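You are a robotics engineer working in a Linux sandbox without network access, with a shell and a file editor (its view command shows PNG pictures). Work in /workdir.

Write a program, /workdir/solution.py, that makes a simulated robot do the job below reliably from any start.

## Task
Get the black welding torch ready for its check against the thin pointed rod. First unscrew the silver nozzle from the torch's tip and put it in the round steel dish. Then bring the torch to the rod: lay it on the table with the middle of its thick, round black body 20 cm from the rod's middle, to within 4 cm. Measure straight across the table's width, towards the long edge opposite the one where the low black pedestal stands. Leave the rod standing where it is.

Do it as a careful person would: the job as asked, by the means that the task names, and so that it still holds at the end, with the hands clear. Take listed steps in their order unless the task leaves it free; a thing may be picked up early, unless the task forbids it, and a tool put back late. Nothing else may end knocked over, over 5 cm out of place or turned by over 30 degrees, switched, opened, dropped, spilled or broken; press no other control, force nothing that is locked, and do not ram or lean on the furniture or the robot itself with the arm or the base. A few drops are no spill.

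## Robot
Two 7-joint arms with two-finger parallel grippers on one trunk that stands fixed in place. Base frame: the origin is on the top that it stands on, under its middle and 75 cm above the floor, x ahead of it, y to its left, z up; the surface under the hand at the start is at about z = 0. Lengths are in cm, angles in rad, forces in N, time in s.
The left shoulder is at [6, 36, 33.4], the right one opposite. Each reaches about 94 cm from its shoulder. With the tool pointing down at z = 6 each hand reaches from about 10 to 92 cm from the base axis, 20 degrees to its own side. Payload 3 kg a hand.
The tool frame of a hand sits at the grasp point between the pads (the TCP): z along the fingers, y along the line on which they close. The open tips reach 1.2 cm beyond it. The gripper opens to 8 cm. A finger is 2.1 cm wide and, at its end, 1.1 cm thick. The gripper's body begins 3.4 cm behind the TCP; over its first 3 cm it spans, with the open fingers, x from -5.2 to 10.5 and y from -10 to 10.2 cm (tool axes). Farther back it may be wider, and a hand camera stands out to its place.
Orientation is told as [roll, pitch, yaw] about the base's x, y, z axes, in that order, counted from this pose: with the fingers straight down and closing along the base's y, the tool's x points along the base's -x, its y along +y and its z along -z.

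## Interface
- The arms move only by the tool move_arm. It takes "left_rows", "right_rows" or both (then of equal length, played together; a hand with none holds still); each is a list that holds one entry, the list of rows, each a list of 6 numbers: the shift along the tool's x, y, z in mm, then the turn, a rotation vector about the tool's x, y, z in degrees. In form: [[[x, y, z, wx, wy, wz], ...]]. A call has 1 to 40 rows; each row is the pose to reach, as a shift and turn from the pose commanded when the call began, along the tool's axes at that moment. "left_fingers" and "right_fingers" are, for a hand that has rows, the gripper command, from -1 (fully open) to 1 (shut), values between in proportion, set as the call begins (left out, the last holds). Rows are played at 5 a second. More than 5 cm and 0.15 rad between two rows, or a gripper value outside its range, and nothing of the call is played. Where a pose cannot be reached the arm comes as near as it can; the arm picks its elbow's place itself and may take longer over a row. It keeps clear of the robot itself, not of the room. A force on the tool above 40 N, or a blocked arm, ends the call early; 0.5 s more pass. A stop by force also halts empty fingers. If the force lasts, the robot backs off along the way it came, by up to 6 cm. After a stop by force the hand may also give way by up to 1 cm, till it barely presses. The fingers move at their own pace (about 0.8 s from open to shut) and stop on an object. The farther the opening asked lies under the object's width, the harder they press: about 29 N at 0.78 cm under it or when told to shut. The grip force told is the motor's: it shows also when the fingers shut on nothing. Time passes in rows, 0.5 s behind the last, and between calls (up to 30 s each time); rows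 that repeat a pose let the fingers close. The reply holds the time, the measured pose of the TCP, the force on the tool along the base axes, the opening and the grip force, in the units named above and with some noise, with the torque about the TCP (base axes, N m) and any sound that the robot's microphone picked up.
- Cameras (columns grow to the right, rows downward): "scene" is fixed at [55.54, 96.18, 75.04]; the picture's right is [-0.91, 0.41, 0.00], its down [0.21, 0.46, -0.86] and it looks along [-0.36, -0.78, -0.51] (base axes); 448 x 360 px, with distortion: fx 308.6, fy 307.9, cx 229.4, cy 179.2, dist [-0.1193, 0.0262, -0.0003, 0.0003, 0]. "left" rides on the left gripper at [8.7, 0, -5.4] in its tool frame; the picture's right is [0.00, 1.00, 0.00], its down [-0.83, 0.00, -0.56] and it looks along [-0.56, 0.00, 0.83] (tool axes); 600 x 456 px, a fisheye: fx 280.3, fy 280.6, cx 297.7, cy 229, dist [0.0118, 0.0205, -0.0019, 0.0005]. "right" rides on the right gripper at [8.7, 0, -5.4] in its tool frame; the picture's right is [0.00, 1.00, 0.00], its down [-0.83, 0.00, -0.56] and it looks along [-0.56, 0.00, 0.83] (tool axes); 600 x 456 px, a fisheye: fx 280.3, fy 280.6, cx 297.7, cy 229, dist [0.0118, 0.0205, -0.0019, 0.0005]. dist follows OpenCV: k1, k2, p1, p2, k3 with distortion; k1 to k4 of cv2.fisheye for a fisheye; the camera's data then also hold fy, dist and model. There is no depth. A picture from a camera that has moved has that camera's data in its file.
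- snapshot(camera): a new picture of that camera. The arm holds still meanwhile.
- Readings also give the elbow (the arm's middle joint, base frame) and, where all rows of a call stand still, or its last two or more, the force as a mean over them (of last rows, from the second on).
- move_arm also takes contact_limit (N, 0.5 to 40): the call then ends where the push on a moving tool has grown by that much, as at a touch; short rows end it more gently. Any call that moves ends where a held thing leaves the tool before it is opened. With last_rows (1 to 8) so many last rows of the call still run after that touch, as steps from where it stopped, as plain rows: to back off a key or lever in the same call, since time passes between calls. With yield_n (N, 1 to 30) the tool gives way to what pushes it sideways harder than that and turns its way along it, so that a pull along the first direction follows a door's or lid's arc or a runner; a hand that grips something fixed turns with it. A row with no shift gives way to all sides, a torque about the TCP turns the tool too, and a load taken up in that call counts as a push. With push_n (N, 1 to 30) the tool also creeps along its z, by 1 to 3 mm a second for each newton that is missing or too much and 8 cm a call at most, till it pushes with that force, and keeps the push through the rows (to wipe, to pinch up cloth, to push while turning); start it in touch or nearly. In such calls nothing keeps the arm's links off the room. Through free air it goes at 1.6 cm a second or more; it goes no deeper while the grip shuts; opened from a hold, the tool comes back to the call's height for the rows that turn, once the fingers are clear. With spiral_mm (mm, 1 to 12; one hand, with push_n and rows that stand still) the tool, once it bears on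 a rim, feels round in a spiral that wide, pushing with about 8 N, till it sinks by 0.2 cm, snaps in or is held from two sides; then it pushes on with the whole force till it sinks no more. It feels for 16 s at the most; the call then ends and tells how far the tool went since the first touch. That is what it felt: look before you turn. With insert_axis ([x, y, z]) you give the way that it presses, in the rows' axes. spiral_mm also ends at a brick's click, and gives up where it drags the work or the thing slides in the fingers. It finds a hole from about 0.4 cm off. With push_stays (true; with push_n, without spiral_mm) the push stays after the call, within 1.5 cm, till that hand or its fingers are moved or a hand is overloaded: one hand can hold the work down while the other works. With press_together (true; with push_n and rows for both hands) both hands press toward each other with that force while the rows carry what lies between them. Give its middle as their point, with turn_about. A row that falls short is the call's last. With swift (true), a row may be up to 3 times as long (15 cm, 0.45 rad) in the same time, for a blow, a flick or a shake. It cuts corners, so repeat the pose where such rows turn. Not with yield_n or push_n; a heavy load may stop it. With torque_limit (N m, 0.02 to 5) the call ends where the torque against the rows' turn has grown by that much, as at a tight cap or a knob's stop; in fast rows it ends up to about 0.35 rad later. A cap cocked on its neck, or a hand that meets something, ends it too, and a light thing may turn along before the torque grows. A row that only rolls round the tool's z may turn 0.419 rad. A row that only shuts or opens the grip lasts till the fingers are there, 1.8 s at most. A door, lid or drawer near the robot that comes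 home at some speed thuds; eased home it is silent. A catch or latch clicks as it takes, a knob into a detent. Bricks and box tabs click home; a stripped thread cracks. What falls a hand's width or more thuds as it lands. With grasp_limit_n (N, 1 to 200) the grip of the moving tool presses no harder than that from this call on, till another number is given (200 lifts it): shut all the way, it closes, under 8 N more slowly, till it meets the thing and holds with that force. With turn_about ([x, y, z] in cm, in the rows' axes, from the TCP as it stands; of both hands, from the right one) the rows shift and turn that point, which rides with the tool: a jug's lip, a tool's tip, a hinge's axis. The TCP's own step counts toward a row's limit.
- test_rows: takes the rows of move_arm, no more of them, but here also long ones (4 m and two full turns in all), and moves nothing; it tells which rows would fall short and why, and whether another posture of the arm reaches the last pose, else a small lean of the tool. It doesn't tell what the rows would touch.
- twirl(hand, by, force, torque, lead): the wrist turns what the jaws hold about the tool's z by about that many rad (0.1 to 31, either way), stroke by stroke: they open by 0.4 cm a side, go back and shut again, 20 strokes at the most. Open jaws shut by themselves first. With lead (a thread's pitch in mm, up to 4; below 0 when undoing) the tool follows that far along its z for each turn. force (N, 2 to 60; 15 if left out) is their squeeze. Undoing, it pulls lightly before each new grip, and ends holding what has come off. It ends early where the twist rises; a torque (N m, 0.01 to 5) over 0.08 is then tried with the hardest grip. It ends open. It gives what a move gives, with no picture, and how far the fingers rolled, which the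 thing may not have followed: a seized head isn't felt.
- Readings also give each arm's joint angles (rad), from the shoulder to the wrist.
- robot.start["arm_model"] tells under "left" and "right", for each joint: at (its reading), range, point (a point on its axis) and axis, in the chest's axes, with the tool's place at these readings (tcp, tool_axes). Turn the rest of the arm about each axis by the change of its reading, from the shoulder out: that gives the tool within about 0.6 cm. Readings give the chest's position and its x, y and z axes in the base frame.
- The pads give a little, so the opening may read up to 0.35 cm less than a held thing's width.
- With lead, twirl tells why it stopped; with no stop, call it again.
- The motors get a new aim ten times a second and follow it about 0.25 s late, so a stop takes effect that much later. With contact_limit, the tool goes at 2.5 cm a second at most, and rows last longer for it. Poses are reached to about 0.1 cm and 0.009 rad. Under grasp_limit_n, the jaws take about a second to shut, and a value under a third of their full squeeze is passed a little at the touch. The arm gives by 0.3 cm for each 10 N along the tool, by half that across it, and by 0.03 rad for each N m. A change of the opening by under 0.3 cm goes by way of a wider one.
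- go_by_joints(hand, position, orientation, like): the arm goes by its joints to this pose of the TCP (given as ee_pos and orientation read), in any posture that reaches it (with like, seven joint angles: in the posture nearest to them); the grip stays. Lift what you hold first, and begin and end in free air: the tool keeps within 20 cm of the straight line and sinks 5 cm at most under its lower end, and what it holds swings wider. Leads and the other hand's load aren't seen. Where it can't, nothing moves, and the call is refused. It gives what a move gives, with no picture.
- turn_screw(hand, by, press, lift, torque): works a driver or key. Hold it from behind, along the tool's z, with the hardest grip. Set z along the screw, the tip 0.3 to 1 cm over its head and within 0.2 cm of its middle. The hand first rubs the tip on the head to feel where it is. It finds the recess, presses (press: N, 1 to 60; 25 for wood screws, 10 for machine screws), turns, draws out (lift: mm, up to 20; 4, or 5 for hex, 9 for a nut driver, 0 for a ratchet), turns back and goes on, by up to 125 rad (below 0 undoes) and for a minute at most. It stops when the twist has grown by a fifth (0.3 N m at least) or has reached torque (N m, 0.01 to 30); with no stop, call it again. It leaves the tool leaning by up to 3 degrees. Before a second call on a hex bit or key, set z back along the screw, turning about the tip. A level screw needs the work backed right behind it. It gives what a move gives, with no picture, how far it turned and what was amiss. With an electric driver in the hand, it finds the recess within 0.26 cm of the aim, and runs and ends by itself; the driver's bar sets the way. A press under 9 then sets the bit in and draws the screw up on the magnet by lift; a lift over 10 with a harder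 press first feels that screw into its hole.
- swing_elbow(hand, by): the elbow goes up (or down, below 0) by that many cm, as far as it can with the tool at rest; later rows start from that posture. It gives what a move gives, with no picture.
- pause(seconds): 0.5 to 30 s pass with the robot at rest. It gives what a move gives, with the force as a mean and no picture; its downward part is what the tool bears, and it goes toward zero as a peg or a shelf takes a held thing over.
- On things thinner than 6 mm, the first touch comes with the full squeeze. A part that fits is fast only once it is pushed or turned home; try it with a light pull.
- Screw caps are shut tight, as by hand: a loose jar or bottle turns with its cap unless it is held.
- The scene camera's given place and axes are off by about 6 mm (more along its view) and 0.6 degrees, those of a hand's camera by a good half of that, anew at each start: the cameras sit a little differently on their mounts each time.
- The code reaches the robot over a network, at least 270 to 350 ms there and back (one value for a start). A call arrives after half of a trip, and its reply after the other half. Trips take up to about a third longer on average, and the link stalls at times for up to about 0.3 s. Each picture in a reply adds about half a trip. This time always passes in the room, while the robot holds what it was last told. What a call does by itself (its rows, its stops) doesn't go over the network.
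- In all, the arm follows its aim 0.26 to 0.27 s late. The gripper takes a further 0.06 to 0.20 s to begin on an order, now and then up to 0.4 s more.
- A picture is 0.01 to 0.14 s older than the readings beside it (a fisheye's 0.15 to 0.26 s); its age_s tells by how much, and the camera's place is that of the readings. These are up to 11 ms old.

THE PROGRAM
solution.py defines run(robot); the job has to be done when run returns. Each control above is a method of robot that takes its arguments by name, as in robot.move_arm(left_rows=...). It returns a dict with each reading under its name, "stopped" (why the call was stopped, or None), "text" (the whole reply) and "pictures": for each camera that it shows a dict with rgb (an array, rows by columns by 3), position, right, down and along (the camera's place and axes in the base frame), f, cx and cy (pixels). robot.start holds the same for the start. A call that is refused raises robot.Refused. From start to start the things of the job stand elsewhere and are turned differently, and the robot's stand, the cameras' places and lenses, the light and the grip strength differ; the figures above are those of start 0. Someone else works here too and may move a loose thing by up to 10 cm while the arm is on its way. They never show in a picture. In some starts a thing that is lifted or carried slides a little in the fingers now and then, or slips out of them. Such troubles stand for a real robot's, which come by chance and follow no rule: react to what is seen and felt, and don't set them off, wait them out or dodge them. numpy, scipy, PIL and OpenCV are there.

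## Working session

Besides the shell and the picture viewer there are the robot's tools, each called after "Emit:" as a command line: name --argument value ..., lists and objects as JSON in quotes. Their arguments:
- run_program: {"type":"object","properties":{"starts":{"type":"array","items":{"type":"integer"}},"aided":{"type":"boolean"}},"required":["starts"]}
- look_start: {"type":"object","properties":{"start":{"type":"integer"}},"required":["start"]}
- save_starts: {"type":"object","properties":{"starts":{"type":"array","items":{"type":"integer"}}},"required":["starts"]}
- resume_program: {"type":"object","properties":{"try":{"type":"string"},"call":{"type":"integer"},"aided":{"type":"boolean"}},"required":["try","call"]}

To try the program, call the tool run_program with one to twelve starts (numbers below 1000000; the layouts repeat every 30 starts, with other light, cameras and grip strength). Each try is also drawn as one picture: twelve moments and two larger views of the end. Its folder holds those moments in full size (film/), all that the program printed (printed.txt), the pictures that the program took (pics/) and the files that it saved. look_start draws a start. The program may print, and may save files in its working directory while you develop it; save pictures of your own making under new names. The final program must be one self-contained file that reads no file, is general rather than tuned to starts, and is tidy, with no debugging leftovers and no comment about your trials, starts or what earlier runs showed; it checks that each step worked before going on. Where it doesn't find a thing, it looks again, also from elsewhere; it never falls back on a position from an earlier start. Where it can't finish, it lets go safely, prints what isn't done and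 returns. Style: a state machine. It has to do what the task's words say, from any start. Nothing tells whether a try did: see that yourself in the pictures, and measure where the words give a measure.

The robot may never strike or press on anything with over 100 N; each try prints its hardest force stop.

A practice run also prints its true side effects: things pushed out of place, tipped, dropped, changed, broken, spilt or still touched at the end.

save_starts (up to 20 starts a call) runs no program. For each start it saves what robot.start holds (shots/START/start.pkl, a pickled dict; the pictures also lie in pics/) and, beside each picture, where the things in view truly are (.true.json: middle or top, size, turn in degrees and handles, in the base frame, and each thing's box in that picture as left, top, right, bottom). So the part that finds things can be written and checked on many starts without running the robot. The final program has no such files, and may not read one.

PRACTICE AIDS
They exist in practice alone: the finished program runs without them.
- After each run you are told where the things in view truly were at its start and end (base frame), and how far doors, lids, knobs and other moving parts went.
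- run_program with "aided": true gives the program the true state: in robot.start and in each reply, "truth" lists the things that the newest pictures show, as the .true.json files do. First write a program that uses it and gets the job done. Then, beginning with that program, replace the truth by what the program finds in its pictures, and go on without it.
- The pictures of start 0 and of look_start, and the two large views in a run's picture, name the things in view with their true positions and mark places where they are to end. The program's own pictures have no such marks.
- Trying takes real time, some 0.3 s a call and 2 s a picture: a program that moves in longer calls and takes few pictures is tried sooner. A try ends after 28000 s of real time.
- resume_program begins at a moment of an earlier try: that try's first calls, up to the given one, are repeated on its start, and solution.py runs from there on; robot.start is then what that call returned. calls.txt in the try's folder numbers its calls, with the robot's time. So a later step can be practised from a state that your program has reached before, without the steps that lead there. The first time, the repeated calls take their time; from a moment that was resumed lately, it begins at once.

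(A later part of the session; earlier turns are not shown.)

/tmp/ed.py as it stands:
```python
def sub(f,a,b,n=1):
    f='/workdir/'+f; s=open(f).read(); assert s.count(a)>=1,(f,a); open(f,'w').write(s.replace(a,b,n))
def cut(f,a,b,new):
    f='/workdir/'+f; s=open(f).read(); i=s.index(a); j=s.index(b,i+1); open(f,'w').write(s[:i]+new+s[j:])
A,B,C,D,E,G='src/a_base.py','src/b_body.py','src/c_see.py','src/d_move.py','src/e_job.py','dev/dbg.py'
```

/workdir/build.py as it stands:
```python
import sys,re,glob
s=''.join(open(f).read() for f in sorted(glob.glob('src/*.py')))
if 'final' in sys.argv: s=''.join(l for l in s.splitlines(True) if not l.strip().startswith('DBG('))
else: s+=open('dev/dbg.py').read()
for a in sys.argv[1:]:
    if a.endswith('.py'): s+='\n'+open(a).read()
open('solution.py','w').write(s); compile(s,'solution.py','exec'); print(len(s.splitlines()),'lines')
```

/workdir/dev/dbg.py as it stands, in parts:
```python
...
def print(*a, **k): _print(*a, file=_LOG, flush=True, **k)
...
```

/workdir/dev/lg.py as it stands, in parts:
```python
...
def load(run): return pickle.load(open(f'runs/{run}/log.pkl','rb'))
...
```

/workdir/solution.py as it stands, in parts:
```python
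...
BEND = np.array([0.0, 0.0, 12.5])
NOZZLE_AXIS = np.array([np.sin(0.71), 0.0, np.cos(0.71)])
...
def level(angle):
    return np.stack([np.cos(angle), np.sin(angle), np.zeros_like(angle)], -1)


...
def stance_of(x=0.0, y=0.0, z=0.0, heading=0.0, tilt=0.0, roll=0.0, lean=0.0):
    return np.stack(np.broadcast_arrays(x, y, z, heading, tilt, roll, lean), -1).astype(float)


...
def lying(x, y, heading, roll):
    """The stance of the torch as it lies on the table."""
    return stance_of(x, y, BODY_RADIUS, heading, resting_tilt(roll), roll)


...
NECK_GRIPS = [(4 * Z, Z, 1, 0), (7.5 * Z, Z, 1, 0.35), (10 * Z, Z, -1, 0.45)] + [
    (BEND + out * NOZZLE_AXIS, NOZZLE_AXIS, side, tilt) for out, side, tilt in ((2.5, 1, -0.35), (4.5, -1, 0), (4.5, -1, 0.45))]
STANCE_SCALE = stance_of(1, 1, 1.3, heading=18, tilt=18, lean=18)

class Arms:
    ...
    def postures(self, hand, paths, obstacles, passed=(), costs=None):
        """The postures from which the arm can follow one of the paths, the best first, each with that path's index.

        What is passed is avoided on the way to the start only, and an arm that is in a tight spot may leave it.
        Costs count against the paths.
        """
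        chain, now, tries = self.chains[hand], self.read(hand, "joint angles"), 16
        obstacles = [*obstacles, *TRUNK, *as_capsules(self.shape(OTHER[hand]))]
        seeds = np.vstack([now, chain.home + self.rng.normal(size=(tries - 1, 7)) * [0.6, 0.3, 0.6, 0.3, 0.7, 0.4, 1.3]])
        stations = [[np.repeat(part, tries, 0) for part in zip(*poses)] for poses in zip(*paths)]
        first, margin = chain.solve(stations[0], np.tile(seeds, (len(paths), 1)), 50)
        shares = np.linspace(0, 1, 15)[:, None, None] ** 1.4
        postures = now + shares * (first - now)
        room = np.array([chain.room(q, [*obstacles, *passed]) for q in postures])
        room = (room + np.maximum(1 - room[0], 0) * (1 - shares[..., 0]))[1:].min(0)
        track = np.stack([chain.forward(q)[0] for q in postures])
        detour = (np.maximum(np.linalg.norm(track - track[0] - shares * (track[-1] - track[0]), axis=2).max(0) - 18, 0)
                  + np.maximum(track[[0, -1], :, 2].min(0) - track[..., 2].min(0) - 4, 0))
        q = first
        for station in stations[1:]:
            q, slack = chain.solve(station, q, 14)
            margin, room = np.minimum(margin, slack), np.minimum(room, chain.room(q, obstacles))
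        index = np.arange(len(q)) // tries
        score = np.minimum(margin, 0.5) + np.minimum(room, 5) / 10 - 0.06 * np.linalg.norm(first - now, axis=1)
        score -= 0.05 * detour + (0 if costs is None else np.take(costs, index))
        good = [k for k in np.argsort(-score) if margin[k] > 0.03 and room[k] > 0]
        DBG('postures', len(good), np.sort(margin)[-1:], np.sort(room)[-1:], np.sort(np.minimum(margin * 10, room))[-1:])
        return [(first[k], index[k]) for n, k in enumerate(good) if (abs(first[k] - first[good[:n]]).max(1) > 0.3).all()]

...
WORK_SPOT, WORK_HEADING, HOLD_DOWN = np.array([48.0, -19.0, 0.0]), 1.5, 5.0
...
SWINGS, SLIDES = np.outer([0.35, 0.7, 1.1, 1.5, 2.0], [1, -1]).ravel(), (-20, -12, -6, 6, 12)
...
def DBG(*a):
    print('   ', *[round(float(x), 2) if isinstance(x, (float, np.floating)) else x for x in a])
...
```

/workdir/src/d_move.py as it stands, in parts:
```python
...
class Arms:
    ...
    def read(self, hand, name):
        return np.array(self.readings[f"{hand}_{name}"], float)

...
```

```bash
cd /workdir; for s in 7 17 23; do grep -v "  fit\|mount\|table\|TRUE\|reach \|postures\|bear \|carry \|test \|back off" runs/100_start$s/log.txt | awk '/MODE drop/{p=1} p' | cut -c1-150 | head -64; echo; done; grep -c "== shift" runs/100_*/log.txt
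```

```text
MODE drop [28.66 -4.72 16.9   1.98  1.03  1.42  0.19] 4.1
    SOUND 28 heard: thud
Trouble: dropped on purpose
== recover call 28 t 89.2
== survey call 29 t 91.5
      rolls [0.34 0.42 0.24 0.28 0.33 0.22]
== take_torch call 38 t 104.2
    REFUSED 41 go_by_joints it found no way there; nothing moved
    REFUSED 42 go_by_joints it found no way there; nothing moved
    REFUSED 43 go_by_joints it found no way there; nothing moved
    REFUSED 44 go_by_joints it found no way there; nothing moved
    REFUSED 45 go_by_joints it found no way there; nothing moved
== shift_torch call 45 t 115.3
    shift [ 1.63  0.   14.4 ] (1, -0.35) [26.94  1.82  4.9   1.94  1.64  1.95  0.  ] [26.94  1.82  4.9   1.59  1.64  1.95  0.  ] 42
    at neck [ 0.03 -0.01  0.04] [0.2 0.5 0.4] 1.88
    led [ 0.4 -5.3 -2.4] 1.88
== survey call 55 t 151.7
      rolls [0.33 0.39 0.19 0.27 0.3  0.2 ]
== take_torch call 64 t 165.9
    REFUSED 67 go_by_joints it found no way there; nothing moved
== shift_torch call 67 t 177.1
    REFUSED 68 go_by_joints it found no way there; nothing moved
    shift [ 1.63  0.   14.4 ] (1, -0.35) [26.82  1.82  4.9   1.61  1.64  1.95  0.  ] [26.82  1.82  4.9   1.26  1.64  1.95  0.  ] 42
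    at neck [-0.06 -0.05  0.09] [ 1.7 -1.7 -0.1] 1.92
    led [-1.3 -2.5 -3. ] 1.91
== survey call 78 t 212.1
      rolls [0.35 0.52 0.26 0.35 0.41 0.29]
== take_torch call 96 t 240.5
    sight [26.99  1.65  4.9   1.28  1.64  1.95  0.  ] 0.69 moved [ 0.29 -0.23  0.    0.01]
    sight [27.04  1.77  4.9   1.28  1.64  1.95  0.  ] 0.56 moved [0.05 0.12 0.   0.01]
    at nut [-0.08  0.03  0.06] [0.5 0.5 0.6]
    shut [-1.41 -0.68 -3.16] 3.63 31.7
== lay_torch call 104 t 263.7
    lifted [ -0.6  -0.1 -13.5] [-0.02 -0.66  0.03] 3.63
    carried [  0.7   0.6 -11.9] [-0.04 -0.59 -0.01] 3.63
    stop 109 move_arm stopped in row 6 (right hand): the force on the tool changed by as much as was asked; the 
    touched [-0.04 -0.03  0.53] [  0.   -0.4 -12.8] 3.63
== check call 114 t 299.1
    sight [17.39  3.34  4.9   1.25  1.64  1.95  0.  ] 0.64 moved [ 0.11  0.37  0.   -0.01]
    check [17.39  3.34  4.9   1.25  1.64  1.95  0.  ] [36.96  2.91  0.  ] 0.39

MODE drop [ 20.86 -15.53  20.18   1.18   1.65   1.42  -0.04] -3.1
    SOUND 29 heard: thud
Trouble: dropped on purpose
== recover call 29 t 98.6
== survey call 32 t 107.4
      rolls [0.42 0.33 0.29 0.36 0.31 0.24]
== take_torch call 41 t 119.7
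== shift_torch call 43 t 131.2
    shift [ 2.93  0.   15.91] (-1, 0.45) [ 21.36 -14.37   4.9    1.09   1.76   1.42   0.  ] [ 21.36 -14.37   4.9    1.79   1.76   1.42   0.  ] 12
    stop 46 move_arm stopped in row 11 (right hand): the force on the tool changed by as much as was asked; the
    at neck [0.3  0.25 0.61] [2.1 2.  0.4] 1.96
    led [1.  7.6 0. ] 1.96
    stop 49 move_arm stopped in row 6 (right hand): the force on the tool changed by as much as was asked; the 
== survey call 53 t 165.6
      rolls [0.39 0.24 0.2  0.32 0.23 0.23]
== take_torch call 61 t 175.8
    sight [ 20.92 -14.49   4.9    1.76   1.76   1.42   0.  ] 0.57 moved [-0.06  0.19  0.    0.01]
    sight [ 20.81 -14.52   4.9    1.75   1.76   1.42   0.  ] 0.5 moved [-0.12 -0.03  0.   -0.01]
    at nut [-0.04  0.21  0.02] [ 0.4  0.2 -0.1]
    shut [ 0.78 -1.47  0.45] 3.61 43.1
== lay_torch call 69 t 199.6
    lifted [  0.3   1.2 -12.4] [-0.07 -0.58 -0.03] 3.61
    carried [  1.3  -0.5 -12.3] [-0.04 -0.66 -0.02] 3.61
    stop 74 move_arm stopped in row 7 (right hand): the force on the tool changed by as much as was asked; the 
    touched [-0.06 -0.    0.53] [  0.2  -0.7 -13.5] 3.61
== check call 79 t 239.6
    sight [12.5  -4.76  4.9   1.15  1.76  1.41  0.  ] 0.6 moved [0.23 0.38 0.   0.01]
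    check [12.5  -4.76  4.9   1.15  1.76  1.41  0.  ] [31.44 -4.57  0.  ] 1.03

MODE drop [21.75  9.12  9.36  1.18  1.53  1.42 -0.03] 5.0
    SOUND 29 heard: thud
Trouble: dropped on purpose
== recover call 29 t 90.9
== survey call 32 t 99.8
      rolls [0.32 0.23 0.16 0.27 0.23 0.23]
== take_torch call 41 t 113.4
== shift_torch call 43 t 124.7
    REFUSED 44 go_by_joints it found no way there; nothing moved
    REFUSED 45 go_by_joints it found no way there; nothing moved
    REFUSED 46 go_by_joints it found no way there; nothing moved
    shift [0. 0. 4.] (1, 0) [22.7  11.02  4.9   1.25  1.76  1.42  0.  ] [22.7  11.02  4.9   0.9   1.76  1.42  0.  ] 24
    at neck [ 0.04  0.02 -0.03] [ 0.   0.4 -0.1] 1.83
    led [-1.9  2.7 -3.7] 1.82
    stop 52 move_arm stopped in row 3 (right hand): the force on the tool changed by as much as was asked; the 
== survey call 56 t 157.5
      rolls [0.62 0.37 0.26 0.51 0.39 0.34]
== take_torch call 64 t 169.6
    sight [23.47 11.83  4.9   0.91  1.76  1.12  0.3 ] 0.73 moved [0.43 0.17 0.   0.01]
    sight [23.45 11.88  4.9   0.91  1.76  1.12  0.3 ] 0.57 moved [-0.01  0.05  0.    0.  ]
    at nut [ 0.02  0.02 -0.04] [-0.7 -0.1  0.6]
    shut [-0.45  2.74 -2.02] 3.62 42.6
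== lay_torch call 72 t 195.8
    lifted [  0.1  -0.4 -12.3] [ 0.09 -0.62 -0.21] 3.6
    carried [  0.5  -0.5 -12.6] [ 0.01 -0.6  -0.  ] 3.6
    stop 77 move_arm stopped in row 6 (right hand): the force on the tool changed by as much as was asked; the 
    touched [0.02 0.07 0.57] [  0.6   0.2 -12.1] 3.6
== check call 82 t 231.2
    sight [21.72  8.93  4.9   1.02  1.78  1.12  0.  ] 0.66 moved [ 0.4   0.16  0.   -0.01]
    check [21.72  8.93  4.9   1.02  1.78  1.12  0.  ] [41.68  9.17  0.  ] 0.32

runs/100_start11/log.txt:0
runs/100_start17/log.txt:1
runs/100_start18/log.txt:0
runs/100_start2/log.txt:0
runs/100_start20/log.txt:0
runs/100_start23/log.txt:1
runs/100_start3/log.txt:0
runs/100_start7/log.txt:2
```

View /workdir/runs/100_start7/film.png

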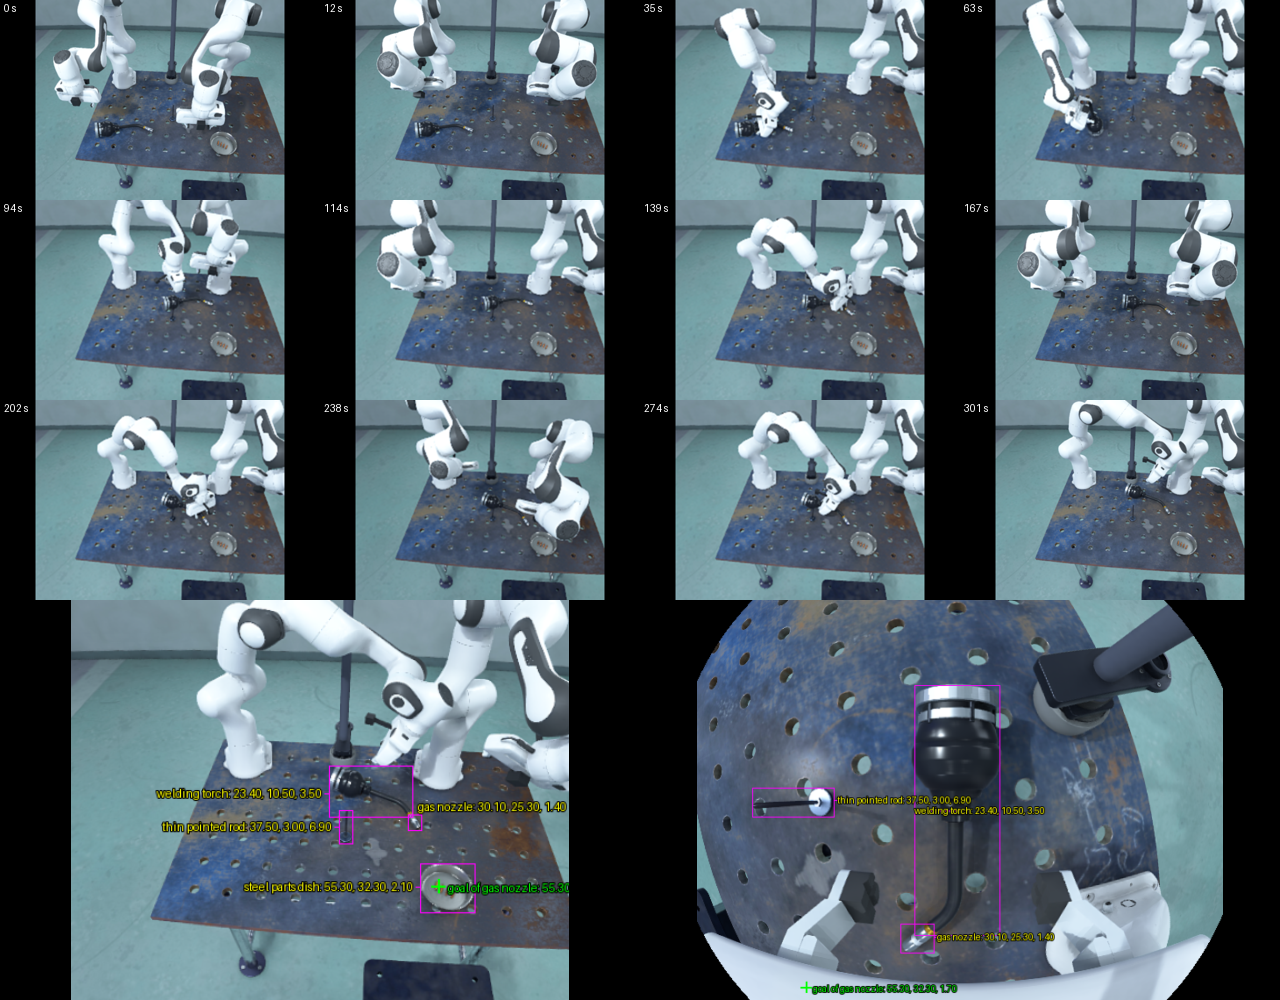

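```bash
cd /workdir; cat > /tmp/q.py <<'E'
exec(open('dev/lg.py').read())
for run,a in (('100_start7',106),('100_start23',75)):
    L=load(run)
    for n,name,r in L['calls']:
        if n>=a: print(n,name,r['clock'],np.array(r['right_ee_pos']),np.array(r['right_orientation']),np.array(r['right_force']),np.array(r['right_moment']),r['right_gripper_width'],(r['stopped'] or '')[:20])
    for v in L['views']:
        for t in v['truth'] or []:
            if t['name']=='welding torch' and v['camera']=='right' and v['state'] in('take_torch','check'): print(v['n'],v['state'],{k:t[k] for k in t if k not in('name','box')})
E
python3 /tmp/q.py; grep TRUE runs/100_start7/log.txt | grep "torch\|nozzle"; grep -l "dropped, not" -r runs/*/printed.txt | head
```

```text
106 move_arm 276.9 [28.82  7.98 10.02] [-0.    0.63  1.27] [ -0.6  -0.1 -13.5] [ 0.63 -0.19 -0.03] 3.63 
107 move_arm 279.6 [23.02  9.23  8.36] [0.01 0.57 1.32] [  0.7   0.6 -11.9] [ 0.58 -0.11 -0.02] 3.63 
108 move_arm 282.8 [19.14  9.21  5.79] [-0.01  0.57  1.26] [  0.2  -0.3 -12.6] [ 0.61 -0.17  0.  ] 3.63 
109 move_arm 284.9 [19.24  9.22  5.37] [-0.01  0.58  1.26] [  0.   -0.4 -12.8] [ 0.59 -0.11  0.04] 3.63 stopped in row 6 (ri
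110 move_arm 286.4 [19.26  9.3   5.25] [0.   0.59 1.26] [ 2.1  0.2 -1.6] [-0.07  0.12  0.  ] 3.63 
111 move_arm 289.6 [19.24  9.32  5.22] [0.   0.6  1.26] [-1.   0.5  0.3] [0.03 0.01 0.  ] 7.02 
112 move_arm 292.8 [19.14  9.03 10.98] [-0.    0.58  1.26] [-0.4  0.1 -0.4] [ 0.01 -0.02  0.  ] 7.02 
114 move_arm 299.1 [20.18 12.26 22.5 ] [-0.    0.58  1.26] [-0.5  0.   0.3] [ 0.01  0.   -0.02] 7.02 
13 take_torch {'centre': [51.9, -26.4, 3.9], 'size': [21.4, 9.8, 32.8], 'yaw': -19.0, 'tilt': 92, 'foot_top_z': [-4.1, 11.8]}
15 take_torch {'centre': [51.9, -26.4, 3.9], 'size': [21.4, 9.8, 32.8], 'yaw': -19.0, 'tilt': 92, 'foot_top_z': [-4.1, 11.8]}
100 take_torch {'centre': [32.8, 8.9, 3.5], 'size': [21.4, 9.8, 32.8], 'yaw': -60.0, 'tilt': 101, 'foot_top_z': [-4.8, 11.7]}
102 take_torch {'centre': [32.8, 8.9, 3.5], 'size': [21.4, 9.8, 32.8], 'yaw': -60.0, 'tilt': 101, 'foot_top_z': [-4.8, 11.7]}
115 check {'centre': [23.4, 10.5, 3.5], 'size': [21.4, 9.8, 32.8], 'yaw': -61.0, 'tilt': 101, 'foot_top_z': [-4.8, 11.7]}
75 move_arm 212.3 [24.83 14.58  7.47] [-0.    0.71  1.08] [  0.5  -0.5 -12.6] [ 0.53 -0.29  0.01] 3.6 
76 move_arm 214.6 [24.7  14.38  4.9 ] [0.   0.71 1.03] [  0.9   0.  -12.2] [ 0.56 -0.3  -0.01] 3.6 
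77 move_arm 216.8 [24.7  14.43  4.5 ] [0.   0.71 1.03] [  0.6   0.2 -12.1] [ 0.49 -0.24 -0.02] 3.6 stopped in row 6 (ri
78 move_arm 218.3 [24.74 14.45  4.42] [-0.    0.73  1.02] [ 0.1  0.8 -2.4] [-0.04 -0.01  0.02] 3.6 
79 move_arm 221.4 [24.75 14.45  4.38] [-0.    0.73  1.02] [-0.1 -0.9 -0.8] [-0.01  0.    0.01] 6.99 
80 move_arm 224.7 [24.67 14.18 10.1 ] [0.   0.71 1.03] [ 0.6 -0.6  0.6] [-0.01  0.04  0.01] 6.99 
82 move_arm 231.2 [24.55 14.17 22.05] [-0.01  0.7   1.02] [0.  1.  0.4] [ 0.01 -0.01 -0.01] 6.99 
13 take_torch {'centre': [51.9, -21.4, 3.9], 'size': [21.4, 9.8, 32.8], 'yaw': -19.0, 'tilt': 92, 'foot_top_z': [-4.1, 11.8]}
15 take_torch {'centre': [51.9, -21.4, 3.9], 'size': [21.4, 9.8, 32.8], 'yaw': -19.0, 'tilt': 92, 'foot_top_z': [-4.1, 11.8]}
68 take_torch {'centre': [31.3, 16.6, 3.9], 'size': [21.4, 9.8, 32.8], 'yaw': -80.0, 'tilt': 92, 'foot_top_z': [-4.1, 11.8]}
70 take_torch {'centre': [31.3, 16.6, 3.9], 'size': [21.4, 9.8, 32.8], 'yaw': -80.0, 'tilt': 92, 'foot_top_z': [-4.1, 11.8]}
83 check {'centre': [28.8, 14.9, 4.6], 'size': [21.4, 9.8, 32.8], 'yaw': -73.0, 'tilt': 82, 'foot_top_z': [-6.9, 16.1]}
      TRUE welding torch [ 51.9 -26.4   3.9] -19.0 92
      TRUE gas nozzle [ 47.4 -10.9   1.1] -19.0 92
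      TRUE welding torch [27.5 10.8  3.5] -21.0 101
      TRUE gas nozzle [23.1 26.5  1.4] -21.0 101
      TRUE welding torch [30.3 10.3  3.5] -40.0 101
      TRUE gas nozzle [31.2 26.6  1.4] -40.0 101
      TRUE welding torch [32.8  8.9  3.5] -60.0 101
      TRUE gas nozzle [39.1 23.9  1.4] -60.0 101
      TRUE welding torch [23.4 10.5  3.5] -61.0 101
      TRUE gas nozzle [30.1 25.3  1.4] -61.0 101
```

```bash
cd /workdir; cat > dev/x_res.py <<'E'
import numpy as np
from scipy.spatial.transform import Rotation
def run(robot):
    r = robot.pause(seconds=0.5)
    R = Rotation.from_euler("xyz", r["right_orientation"]).as_matrix() @ np.diag([-1., 1, -1])
    up = R[2]
    def go(cm, n, **k): return robot.move_arm(right_rows=[[[*(up * cm * 10 * (i + 1) / n), 0, 0, 0] for i in range(n)]], **k)
    print(r["right_ee_pos"], r["right_gripper_width"])
    go(12, 20); go(-11, 20); r = go(-2, 14, contact_limit=9); print(r["right_ee_pos"], r["right_force"])
    r = go(-0.1, 3); print(r["right_force"])
    go(0, 5, right_fingers=-0.75); go(8, 8)
E
cp dev/x_res.py solution.py; sed -n 100,116p runs/100_start7/calls.txt | cut -c1-100
```

```text
100 279.6 s move_arm
101 282.8 s move_arm
102 284.9 s move_arm
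103 286.4 s move_arm
104 289.6 s move_arm
105 292.8 s move_arm
106 293.2 s test_rows
107 299.1 s move_arm
108 299.4 s snapshot
109 300.0 s snapshot
110 300.6 s snapshot
```

Emit:
resume_program --try "100_start7" --call 103 --aided true

```text
start 7: the program ran to its end; ended at 298 s after 7 calls; force stops 0; side effects: torch was dropped, not set down; picture: runs/101_start7/film.png
truly, at the start (base frame, cm): welding torch middle [51.9, -26.4, 3.9], turned -19.0 degrees; gas nozzle middle [47.4, -10.9, 1.1], turned -19.0 degrees; steel parts dish middle [55.3, 32.3, 2.1], turned 152.0 degrees; contact tip middle [54.1, 30.0, 1.7], turned -103.0 degrees; contact tip middle [54.9, 31.5, 1.7], turned -108.0 degrees; contact tip middle [55.7, 33.0, 1.7], turned -113.0 degrees; contact tip middle [56.5, 34.5, 1.7], turned -118.0 degrees; thin pointed rod middle [37.5, 3.0, 6.9], turned -78.0 degrees
truly, at the end (base frame, cm): welding torch middle [23.3, 10.5, 3.5], turned -61.0 degrees; gas nozzle middle [29.9, 25.4, 1.4], turned -61.0 degrees; steel parts dish middle [55.3, 32.3, 2.1], turned 152.0 degrees; welding table top top [30.0, 10.0, 0.0], turned -90.0 degrees; thin pointed rod middle [37.5, 3.0, 6.9], turned -78.0 degrees; contact tip middle [55.7, 33.0, 1.7], turned -113.0 degrees; contact tip middle [54.9, 31.5, 1.7], turned -108.0 degrees; contact tip middle [56.5, 34.5, 1.7], turned -118.0 degrees; contact tip middle [54.1, 30.0, 1.7], turned -103.0 degrees
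[19.26, 9.35, 5.28] 3.64
[19.2, 9.22, 5.37] [-0.7, 0.7, -12.8]
[1.4, -0.5, -8.4]
```

```bash
cd /workdir; printf 'def run(robot):\n    robot.pause(seconds=2)\n' > solution.py; sed -n 27,30p runs/100_start17/calls.txt; sed -n 27,30p runs/100_start7/calls.txt; cat > /tmp/q.py <<'E'
exec(open('dev/lg.py').read())
for s in (7,11,17,18,20,23):
    L=load('100_start%d'%s); C=L['calls']
    k=[i for i,(n,name,r) in enumerate(C) if r['clock']>80 and r['right_gripper_width']>7 and C[i-1][2]['right_gripper_width']<4][0]
    for n,name,r in C[k-1:k+2]: print(s,n,name,r['clock'],np.array(r['right_ee_pos']),np.array(r['right_force']),r['right_gripper_width'],r.get('heard'),(r['stopped'] or '')[:60])
E
python3 /tmp/q.py
```

```text
27 92.1 s move_arm
28 96.3 s move_arm
29 98.6 s move_arm
30 101.1 s pause
27 86.7 s move_arm
28 89.2 s move_arm
29 91.5 s pause
30 93.8 s go_by_joints
7 27 move_arm 86.7 [26.54  0.58 20.4 ] [ -0.4   0.4 -13.1] 3.62 None 
7 28 move_arm 89.2 [26.52  0.47 20.4 ] [-0.3 -0.5  0.9] 7.98 thud 
7 29 pause 91.5 [26.52  0.47 20.4 ] [0.4 0.2 0.5] 7.98 None 
11 27 move_arm 84.4 [36.54 -9.15 22.89] [ -0.1   0.4 -12.2] 3.63 None 
11 28 move_arm 86.6 [36.51 -9.14 22.94] [-0.4 -0.4 -0.2] 7.99 thud 
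11 29 pause 88.9 [36.52 -9.14 22.94] [ 0.3  0.6 -0.4] 7.99 None 
17 28 move_arm 96.3 [23.47 -9.42 19.67] [ -0.2  -0.1 -12.9] 3.58 None 
17 29 move_arm 98.6 [23.48 -9.51 19.65] [ 0.5  0.5 -0.6] 8.01 thud 
17 30 pause 101.1 [23.48 -9.51 19.65] [0.7 0.2 0.4] 8.01 None 
18 28 move_arm 91.8 [26.48 -4.39 18.45] [ -0.1  -0.2 -11.9] 3.6 None 
18 29 move_arm 94.1 [26.44 -4.42 18.47] [-0.2  0.6 -0.2] 7.96 thud 
18 30 pause 96.5 [26.44 -4.42 18.47] [-0.4 -0.8 -0.2] 7.96 None 
20 28 move_arm 91.9 [35.67 -6.84 16.66] [ -0.4  -0.5 -11.9] 3.64 None 
20 29 move_arm 94.2 [35.66 -6.83 16.64] [ 0.3 -0.4  0.1] 7.99 thud 
20 30 pause 96.5 [35.66 -6.83 16.65] [0.1 0.1 0.4] 7.99 None 
23 28 move_arm 88.6 [24.25 15.28  9.66] [ -0.4   0.5 -13.2] 3.62 None 
23 29 move_arm 90.9 [24.37 15.39  9.84] [2.1 2.8 3.1] 7.96 thud 
23 30 pause 93.3 [24.37 15.38  9.84] [1.1 1.9 2.1] 7.96 None 
```

Emit:
resume_program --try "100_start17" --call 30 --aided true

```text
start 17: the program ran to its end; ended at 102 s after 1 calls; force stops 0; side effects: torch was dropped, not set down; picture: runs/102_start17/film.png
truly, at the start (base frame, cm): welding torch middle [51.9, -26.4, 3.9], turned -19.0 degrees; gas nozzle middle [47.4, -10.9, 1.1], turned -19.0 degrees; steel parts dish middle [45.4, 12.5, 2.1], turned -137.0 degrees; welding table top top [30.0, 10.0, 0.0], turned -90.0 degrees; contact tip middle [47.2, 10.6, 1.7], turned -32.0 degrees; contact tip middle [46.0, 11.8, 1.7], turned -37.0 degrees; contact tip middle [44.9, 13.1, 1.7], turned -42.0 degrees; contact tip middle [43.7, 14.3, 1.7], turned -47.0 degrees; thin pointed rod middle [31.6, -4.6, 6.9], turned -78.0 degrees
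truly, at the end (base frame, cm): welding torch middle [28.5, -6.2, 5.6], turned -72.0 degrees; gas nozzle middle [36.8, 7.8, 3.4], turned -72.0 degrees; steel parts dish middle [45.5, 12.6, 2.1], turned -138.0 degrees; welding table top top [30.0, 10.0, 0.0], turned -90.0 degrees; thin pointed rod middle [31.6, -4.6, 6.9], turned -78.0 degrees; contact tip middle [47.5, 10.8, 1.7], turned -33.0 degrees; contact tip middle [46.4, 12.1, 1.7], turned -38.0 degrees; contact tip middle [45.3, 13.4, 1.7], turned -43.0 degrees; contact tip middle [44.3, 14.7, 1.7], turned -48.0 degrees
```

Emit:
resume_program --try "100_start7" --call 29 --aided true

```text
start 7: the program ran to its end; ended at 93 s after 1 calls; force stops 0; side effects: torch was dropped, not set down; picture: runs/103_start7/film.png
truly, at the start (base frame, cm): welding torch middle [51.9, -26.4, 3.9], turned -19.0 degrees; gas nozzle middle [47.4, -10.9, 1.1], turned -19.0 degrees; steel parts dish middle [55.3, 32.3, 2.1], turned 152.0 degrees; contact tip middle [54.1, 30.0, 1.7], turned -103.0 degrees; contact tip middle [54.9, 31.5, 1.7], turned -108.0 degrees; contact tip middle [55.7, 33.0, 1.7], turned -113.0 degrees; contact tip middle [56.5, 34.5, 1.7], turned -118.0 degrees; thin pointed rod middle [37.5, 3.0, 6.9], turned -78.0 degrees
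truly, at the end (base frame, cm): welding torch middle [27.3, 10.7, 3.5], turned -21.0 degrees; gas nozzle middle [22.9, 26.4, 1.4], turned -21.0 degrees; steel parts dish middle [55.3, 32.3, 2.1], turned 152.0 degrees; welding table top top [30.0, 10.0, 0.0], turned -90.0 degrees; thin pointed rod middle [37.5, 3.0, 6.9], turned -78.0 degrees; contact tip middle [55.7, 33.0, 1.7], turned -113.0 degrees; contact tip middle [54.9, 31.5, 1.7], turned -108.0 degrees; contact tip middle [56.5, 34.5, 1.7], turned -118.0 degrees; contact tip middle [54.1, 30.0, 1.7], turned -103.0 degrees
```

```bash
cd /workdir; python3 build.py final; awk 'length>125{print FILENAME": "FNR": "length": "$0}' solution.py; grep -c "DBG\|truth\|open(\|pickle" solution.py; python3 -m pyflakes solution.py 2>&1 | head; diff /tmp/final_098.py solution.py
```

```text
1418 lines
solution.py: 596: 128:     (BEND + out * NOZZLE_AXIS, NOZZLE_AXIS, side, tilt) for out, side, tilt in ((2.5, 1, -0.35), (4.5, -1, 0), (4.5, -1, 0.45))]
solution.py: 1237: 129:         ends = [start + stance_of(heading=angle) for angle in SWINGS] + [start + stance_of(*level(start[3]) * d) for d in SLIDES]
0
python3.13: No module named pyflakes
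28c28
< NUT_WIDTH, NOZZLE_WIDTH, NOZZLE_LENGTH = 3.63, 1.9, 5.2
---
> NUT_WIDTH, NECK_WIDTH, NOZZLE_WIDTH, NOZZLE_LENGTH = 3.63, 1.8, 1.9, 5.2
593a594,596
> # How the neck may be gripped: where, in which direction it runs there, the way of the hand's x along it, and its tilt.
> NECK_GRIPS = [(4 * Z, Z, 1, 0), (7.5 * Z, Z, 1, 0.35), (10 * Z, Z, -1, 0.45)] + [
>     (BEND + out * NOZZLE_AXIS, NOZZLE_AXIS, side, tilt) for out, side, tilt in ((2.5, 1, -0.35), (4.5, -1, 0), (4.5, -1, 0.45))]
710,711c713,714
<     def reach(self, hand, paths, obstacles, passed=(), costs=None):
<         """Go by the joints to the start of the path that the arm can follow best, and tell its index.
---
>     def postures(self, hand, paths, obstacles, passed=(), costs=None):
>         """The postures from which the arm can follow one of the paths, the best first, each with that path's index.
736,738c739,744
<         unlike = [k for n, k in enumerate(good) if all(abs(first[k] - first[other]).max() > 0.3 for other in good[:n])]
<         for best in unlike[:10]:
<             position, rotation = paths[index[best]][0]
---
>         return [(first[k], index[k]) for n, k in enumerate(good) if (abs(first[k] - first[good[:n]]).max(1) > 0.3).all()]
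> 
>     def reach(self, hand, paths, obstacles, passed=(), costs=None):
>         """Go by the joints to the start of the path that the arm can follow best, and tell its index."""
>         for posture, index in self.postures(hand, paths, obstacles, passed, costs)[:10] if paths else []:
>             position, rotation = paths[index][0]
742c748
<                                                         orientation=orientation.tolist(), like=first[best].tolist())
---
>                                                         orientation=orientation.tolist(), like=posture.tolist())
747c753
<             return index[best]
---
>             return index
759a766,789
> def ways_to_nut(torch):
>     """The holds in which the torch can be taken, from above if it lies and from either side if it stands; and paths."""
>     x, y, _, heading, _, roll, _ = at_rest(torch)
>     if is_standing(torch):
>         holds = [standing(x, y, heading, roll), standing(x, y, heading + 2 * roll, -roll)]
>     else:
>         holds = [leaned(lying(x, y, heading, roll), lean) for lean in (0, -MOST_LEAN, MOST_LEAN)]
>     return holds, [[holding(hold, *away), holding(hold, 9), holding(hold)] for hold in holds for away in ((20, 7), (14, 2))]
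> 
> 
> def by_neck(grip, start, end):
>     """The path of the hand that comes down on the lying torch's neck, leads it from start to end, and goes up again."""
>     place, direction, side, tilt = grip
> 
>     def pose(stance, rise, back):
>         origin, rotation = torch_at(stance)
>         point, along = origin + rotation @ place, unit(rotation @ direction * FLAT)
>         down = unit(-Z - along * np.tan(tilt))
>         return point * FLAT + (max(point[2], 1.8) + rise) * Z - back * down, axes(down, side * along)
> 
>     return ([pose(start, 0, back) for back in (16, 5, 0)] + [pose(stance, 1.5, 0) for stance in np.linspace(start, end, 8)]
>             + [pose(end, 0, back) for back in (0, 8)])
> 
> 
920c950,952
< MOST_STEPS, MOST_TROUBLES, MOST_LAYINGS = 120, 12, 4
---
> MOST_STEPS, MOST_TROUBLES, MOST_LAYINGS, MOST_SHIFTS = 120, 12, 4, 4
> # By these angles and lengths the torch may be shifted, if it lies so that its nut is out of reach.
> SWINGS, SLIDES = np.outer([0.35, 0.7, 1.1, 1.5, 2.0], [1, -1]).ravel(), (-20, -12, -6, 6, 12)
937c969,970
<         self.strokes, self.times_laid, self.blocked, self.failed_holds = 0, 0, [], []
---
>         self.strokes, self.times_laid, self.times_shifted, self.has_fallen = 0, 0, 0, False
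>         self.blocked, self.failed_holds = [], []
975,976c1008,1009
<         """How far the middle of the torch's body lies from its goal; endless unless it lies free on the table."""
<         if self.rod is None or self.torch is None or is_standing(self.torch) or self.arms.grips("right"):
---
>         """How far the middle of the torch's body lies from its goal; endless unless it was laid free on the table."""
>         if self.rod is None or self.torch is None or self.has_fallen or is_standing(self.torch) or self.arms.grips("right"):
987a1021,1027
>     def frees_nut(self, start, end, things):
>         """Whether the lying torch has room to be led from start to end, and its nut is then well within reach."""
>         spheres = put(torch_at(np.linspace(start, end, 30)), TORCH_SHAPE)
>         room = np.minimum(gaps(spheres, things + TRUNK), self.table.inside(spheres[..., :3]) - 3)
>         padded = [(a, b, radius + 1.5) for a, b, radius in things]
>         return (room > np.minimum(room[0] - 0.3, 1)).all() and bool(self.arms.postures("right", ways_to_nut(end)[1], padded))
> 
1056c1096
<         self.torch = way[-1]
---
>         self.torch, self.has_fallen = way[-1], False
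1067c1107
<             self.torch = at_rest(stances[reached])
---
>             self.torch, self.has_fallen = at_rest(stances[reached]), True
1169,1179c1209,1212
<         """Take the torch by its nut with the right hand: from above if it lies, from either side if it stands."""
<         arms = self.arms
<         x, y, _, heading, _, roll, _ = at_rest(self.torch)
<         if is_standing(self.torch):
<             holds = [standing(x, y, heading, roll), standing(x, y, heading + 2 * roll, -roll)]
<         else:
<             holds = [leaned(lying(x, y, heading, roll), lean) for lean in (0, -MOST_LEAN, MOST_LEAN)]
<         choices = [(hold, away) for hold in holds for away in ((20, 7), (14, 2))]
<         paths = [[holding(hold, *away), holding(hold, 9), holding(hold)] for hold, away in choices]
<         costs = [abs(hold[6]) - 0.2 * np.cos(hold[3] - WORK_HEADING) - away[0] / 20
<                  + 0.4 * self.failed_holds.count(k // 2) for k, (hold, away) in enumerate(choices)]
---
>         """Take the torch by its nut with the right hand, in a hold that has not failed lately if there is one."""
>         arms, (holds, paths) = self.arms, ways_to_nut(self.torch)
>         costs = [abs(hold[6]) - 0.2 * np.cos(hold[3] - WORK_HEADING) + 0.4 * self.failed_holds.count(k) + shortness
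>                  for k, hold in enumerate(holds) for shortness in (0, 0.3)]
1182c1215,1220
<         chosen = arms.reach("right", paths, self.things(), self.torch_shape(), costs) // 2
---
>         try:
>             chosen = arms.reach("right", paths, self.things(), self.torch_shape(), costs) // 2
>         except NoWay:
>             if is_standing(self.torch) or self.times_shifted == MOST_SHIFTS:
>                 raise
>             return self.shift_torch
1194a1233,1255
> 
>     def shift_torch(self):
>         """Lead the lying torch by its neck, round its body or lengthwise, to where the hand can get at the nut."""
>         arms, start, things = self.arms, at_rest(self.torch), self.things() + self.round_nozzle(3)
>         ends = [start + stance_of(heading=angle) for angle in SWINGS] + [start + stance_of(*level(start[3]) * d) for d in SLIDES]
>         choices = [(grip, end) for end in ends if self.frees_nut(start, end, things) for grip in NECK_GRIPS]
>         paths = [by_neck(grip, start, end) for grip, end in choices]
>         costs = [np.linalg.norm((end - start) * stance_of(0.04, 0.04, heading=0.15)) for _, end in choices]
>         index = arms.reach("right", paths, things, self.torch_shape(), costs)
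>         _, above, at_neck, *way, set_down, away = paths[index]
>         arms.move("right", [above])
>         arms.probe("right", [at_neck], length=0.5, opening=6, contact_limit=5)
>         arms.grip("right", 0)
>         if not arms.holds("right", NECK_WIDTH):
>             raise Trouble("the right hand missed the torch's neck")
>         self.times_shifted += 1
>         arms.move("right", way, length=0.5, contact_limit=20)
>         arms.probe("right", [set_down], length=0.3, contact_limit=5)
>         arms.grip("right", 6)
>         self.torch = choices[index][1]
>         arms.move("right", [away], length=1, contact_limit=8)
>         arms.back_off("right", things + self.torch_shape())
>         return self.survey
```

```bash
cd /workdir; cat > /tmp/e101.py <<'E'
exec(open('/tmp/ed.py').read())
cut(D,"NECK_GRIPS = [","STANCE_SCALE =",'''NECK_GRIPS = [(4 * Z, Z, 1, 0), (7.5 * Z, Z, 1, 0.35), (10 * Z, Z, -1, 0.45)]
NECK_GRIPS += [(BEND + out * NOZZLE_AXIS, NOZZLE_AXIS, side, tilt)
               for out, side, tilt in ((2.5, 1, -0.35), (4.5, -1, 0), (4.5, -1, 0.45))]
''')
sub(E,"        ends = [start + stance_of(heading=angle) for angle in SWINGS] + [start + stance_of(*level(start[3]) * d) for d in SLIDES]\n",
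"        ends = start + np.vstack([stance_of(heading=SWINGS), stance_of(*np.outer(level(start[3]), SLIDES))])\n")
sub(D,'''    """The holds in which the torch can be taken, from above if it lies and from either side if it stands; and paths."""''',
'''    """The holds on the nut, from above if the torch lies and from either side if it stands; and two paths to each."""''')
sub(D,'''        Costs count against the paths.
        """
        chain,''','''        Costs count against the paths.
        """
        if not paths:
            return []
        chain,''')
sub(D,"costs)[:10] if paths else []:","costs)[:10]:")
sub(E,'''        costs = [abs(hold[6]) - 0.2 * np.cos(hold[3] - WORK_HEADING) + 0.4 * self.failed_holds.count(k) + shortness
                 for k, hold in enumerate(holds) for shortness in (0, 0.3)]''','''        costs = [abs(hold[6]) - 0.2 * np.cos(hold[3] - WORK_HEADING) + 0.4 * self.failed_holds.count(k) + poorer_view
                 for k, hold in enumerate(holds) for poorer_view in (0, 0.3)]''')
E
python3 /tmp/e101.py; python3 build.py final; awk 'length>125{print FILENAME": "FNR": "length": "$0}' solution.py; grep -c "DBG\|truth\|open(\|pickle" solution.py
python3 - <<'E'
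exec(open('/workdir/solution.py').read())
s=lying(1,2,0.5,1.42); print((s + np.vstack([stance_of(heading=SWINGS), stance_of(*np.outer(level(s[3]), SLIDES))])).round(2)[[0,1,10,14]])
E
```

```text
1421 lines
0
[[  1.     2.     4.9    0.85   1.76   1.42   0.  ]
 [  1.     2.     4.9    0.15   1.76   1.42   0.  ]
 [-16.55  -7.59   4.9    0.5    1.76   1.42   0.  ]
 [ 11.53   7.75   4.9    0.5    1.76   1.42   0.  ]]
```

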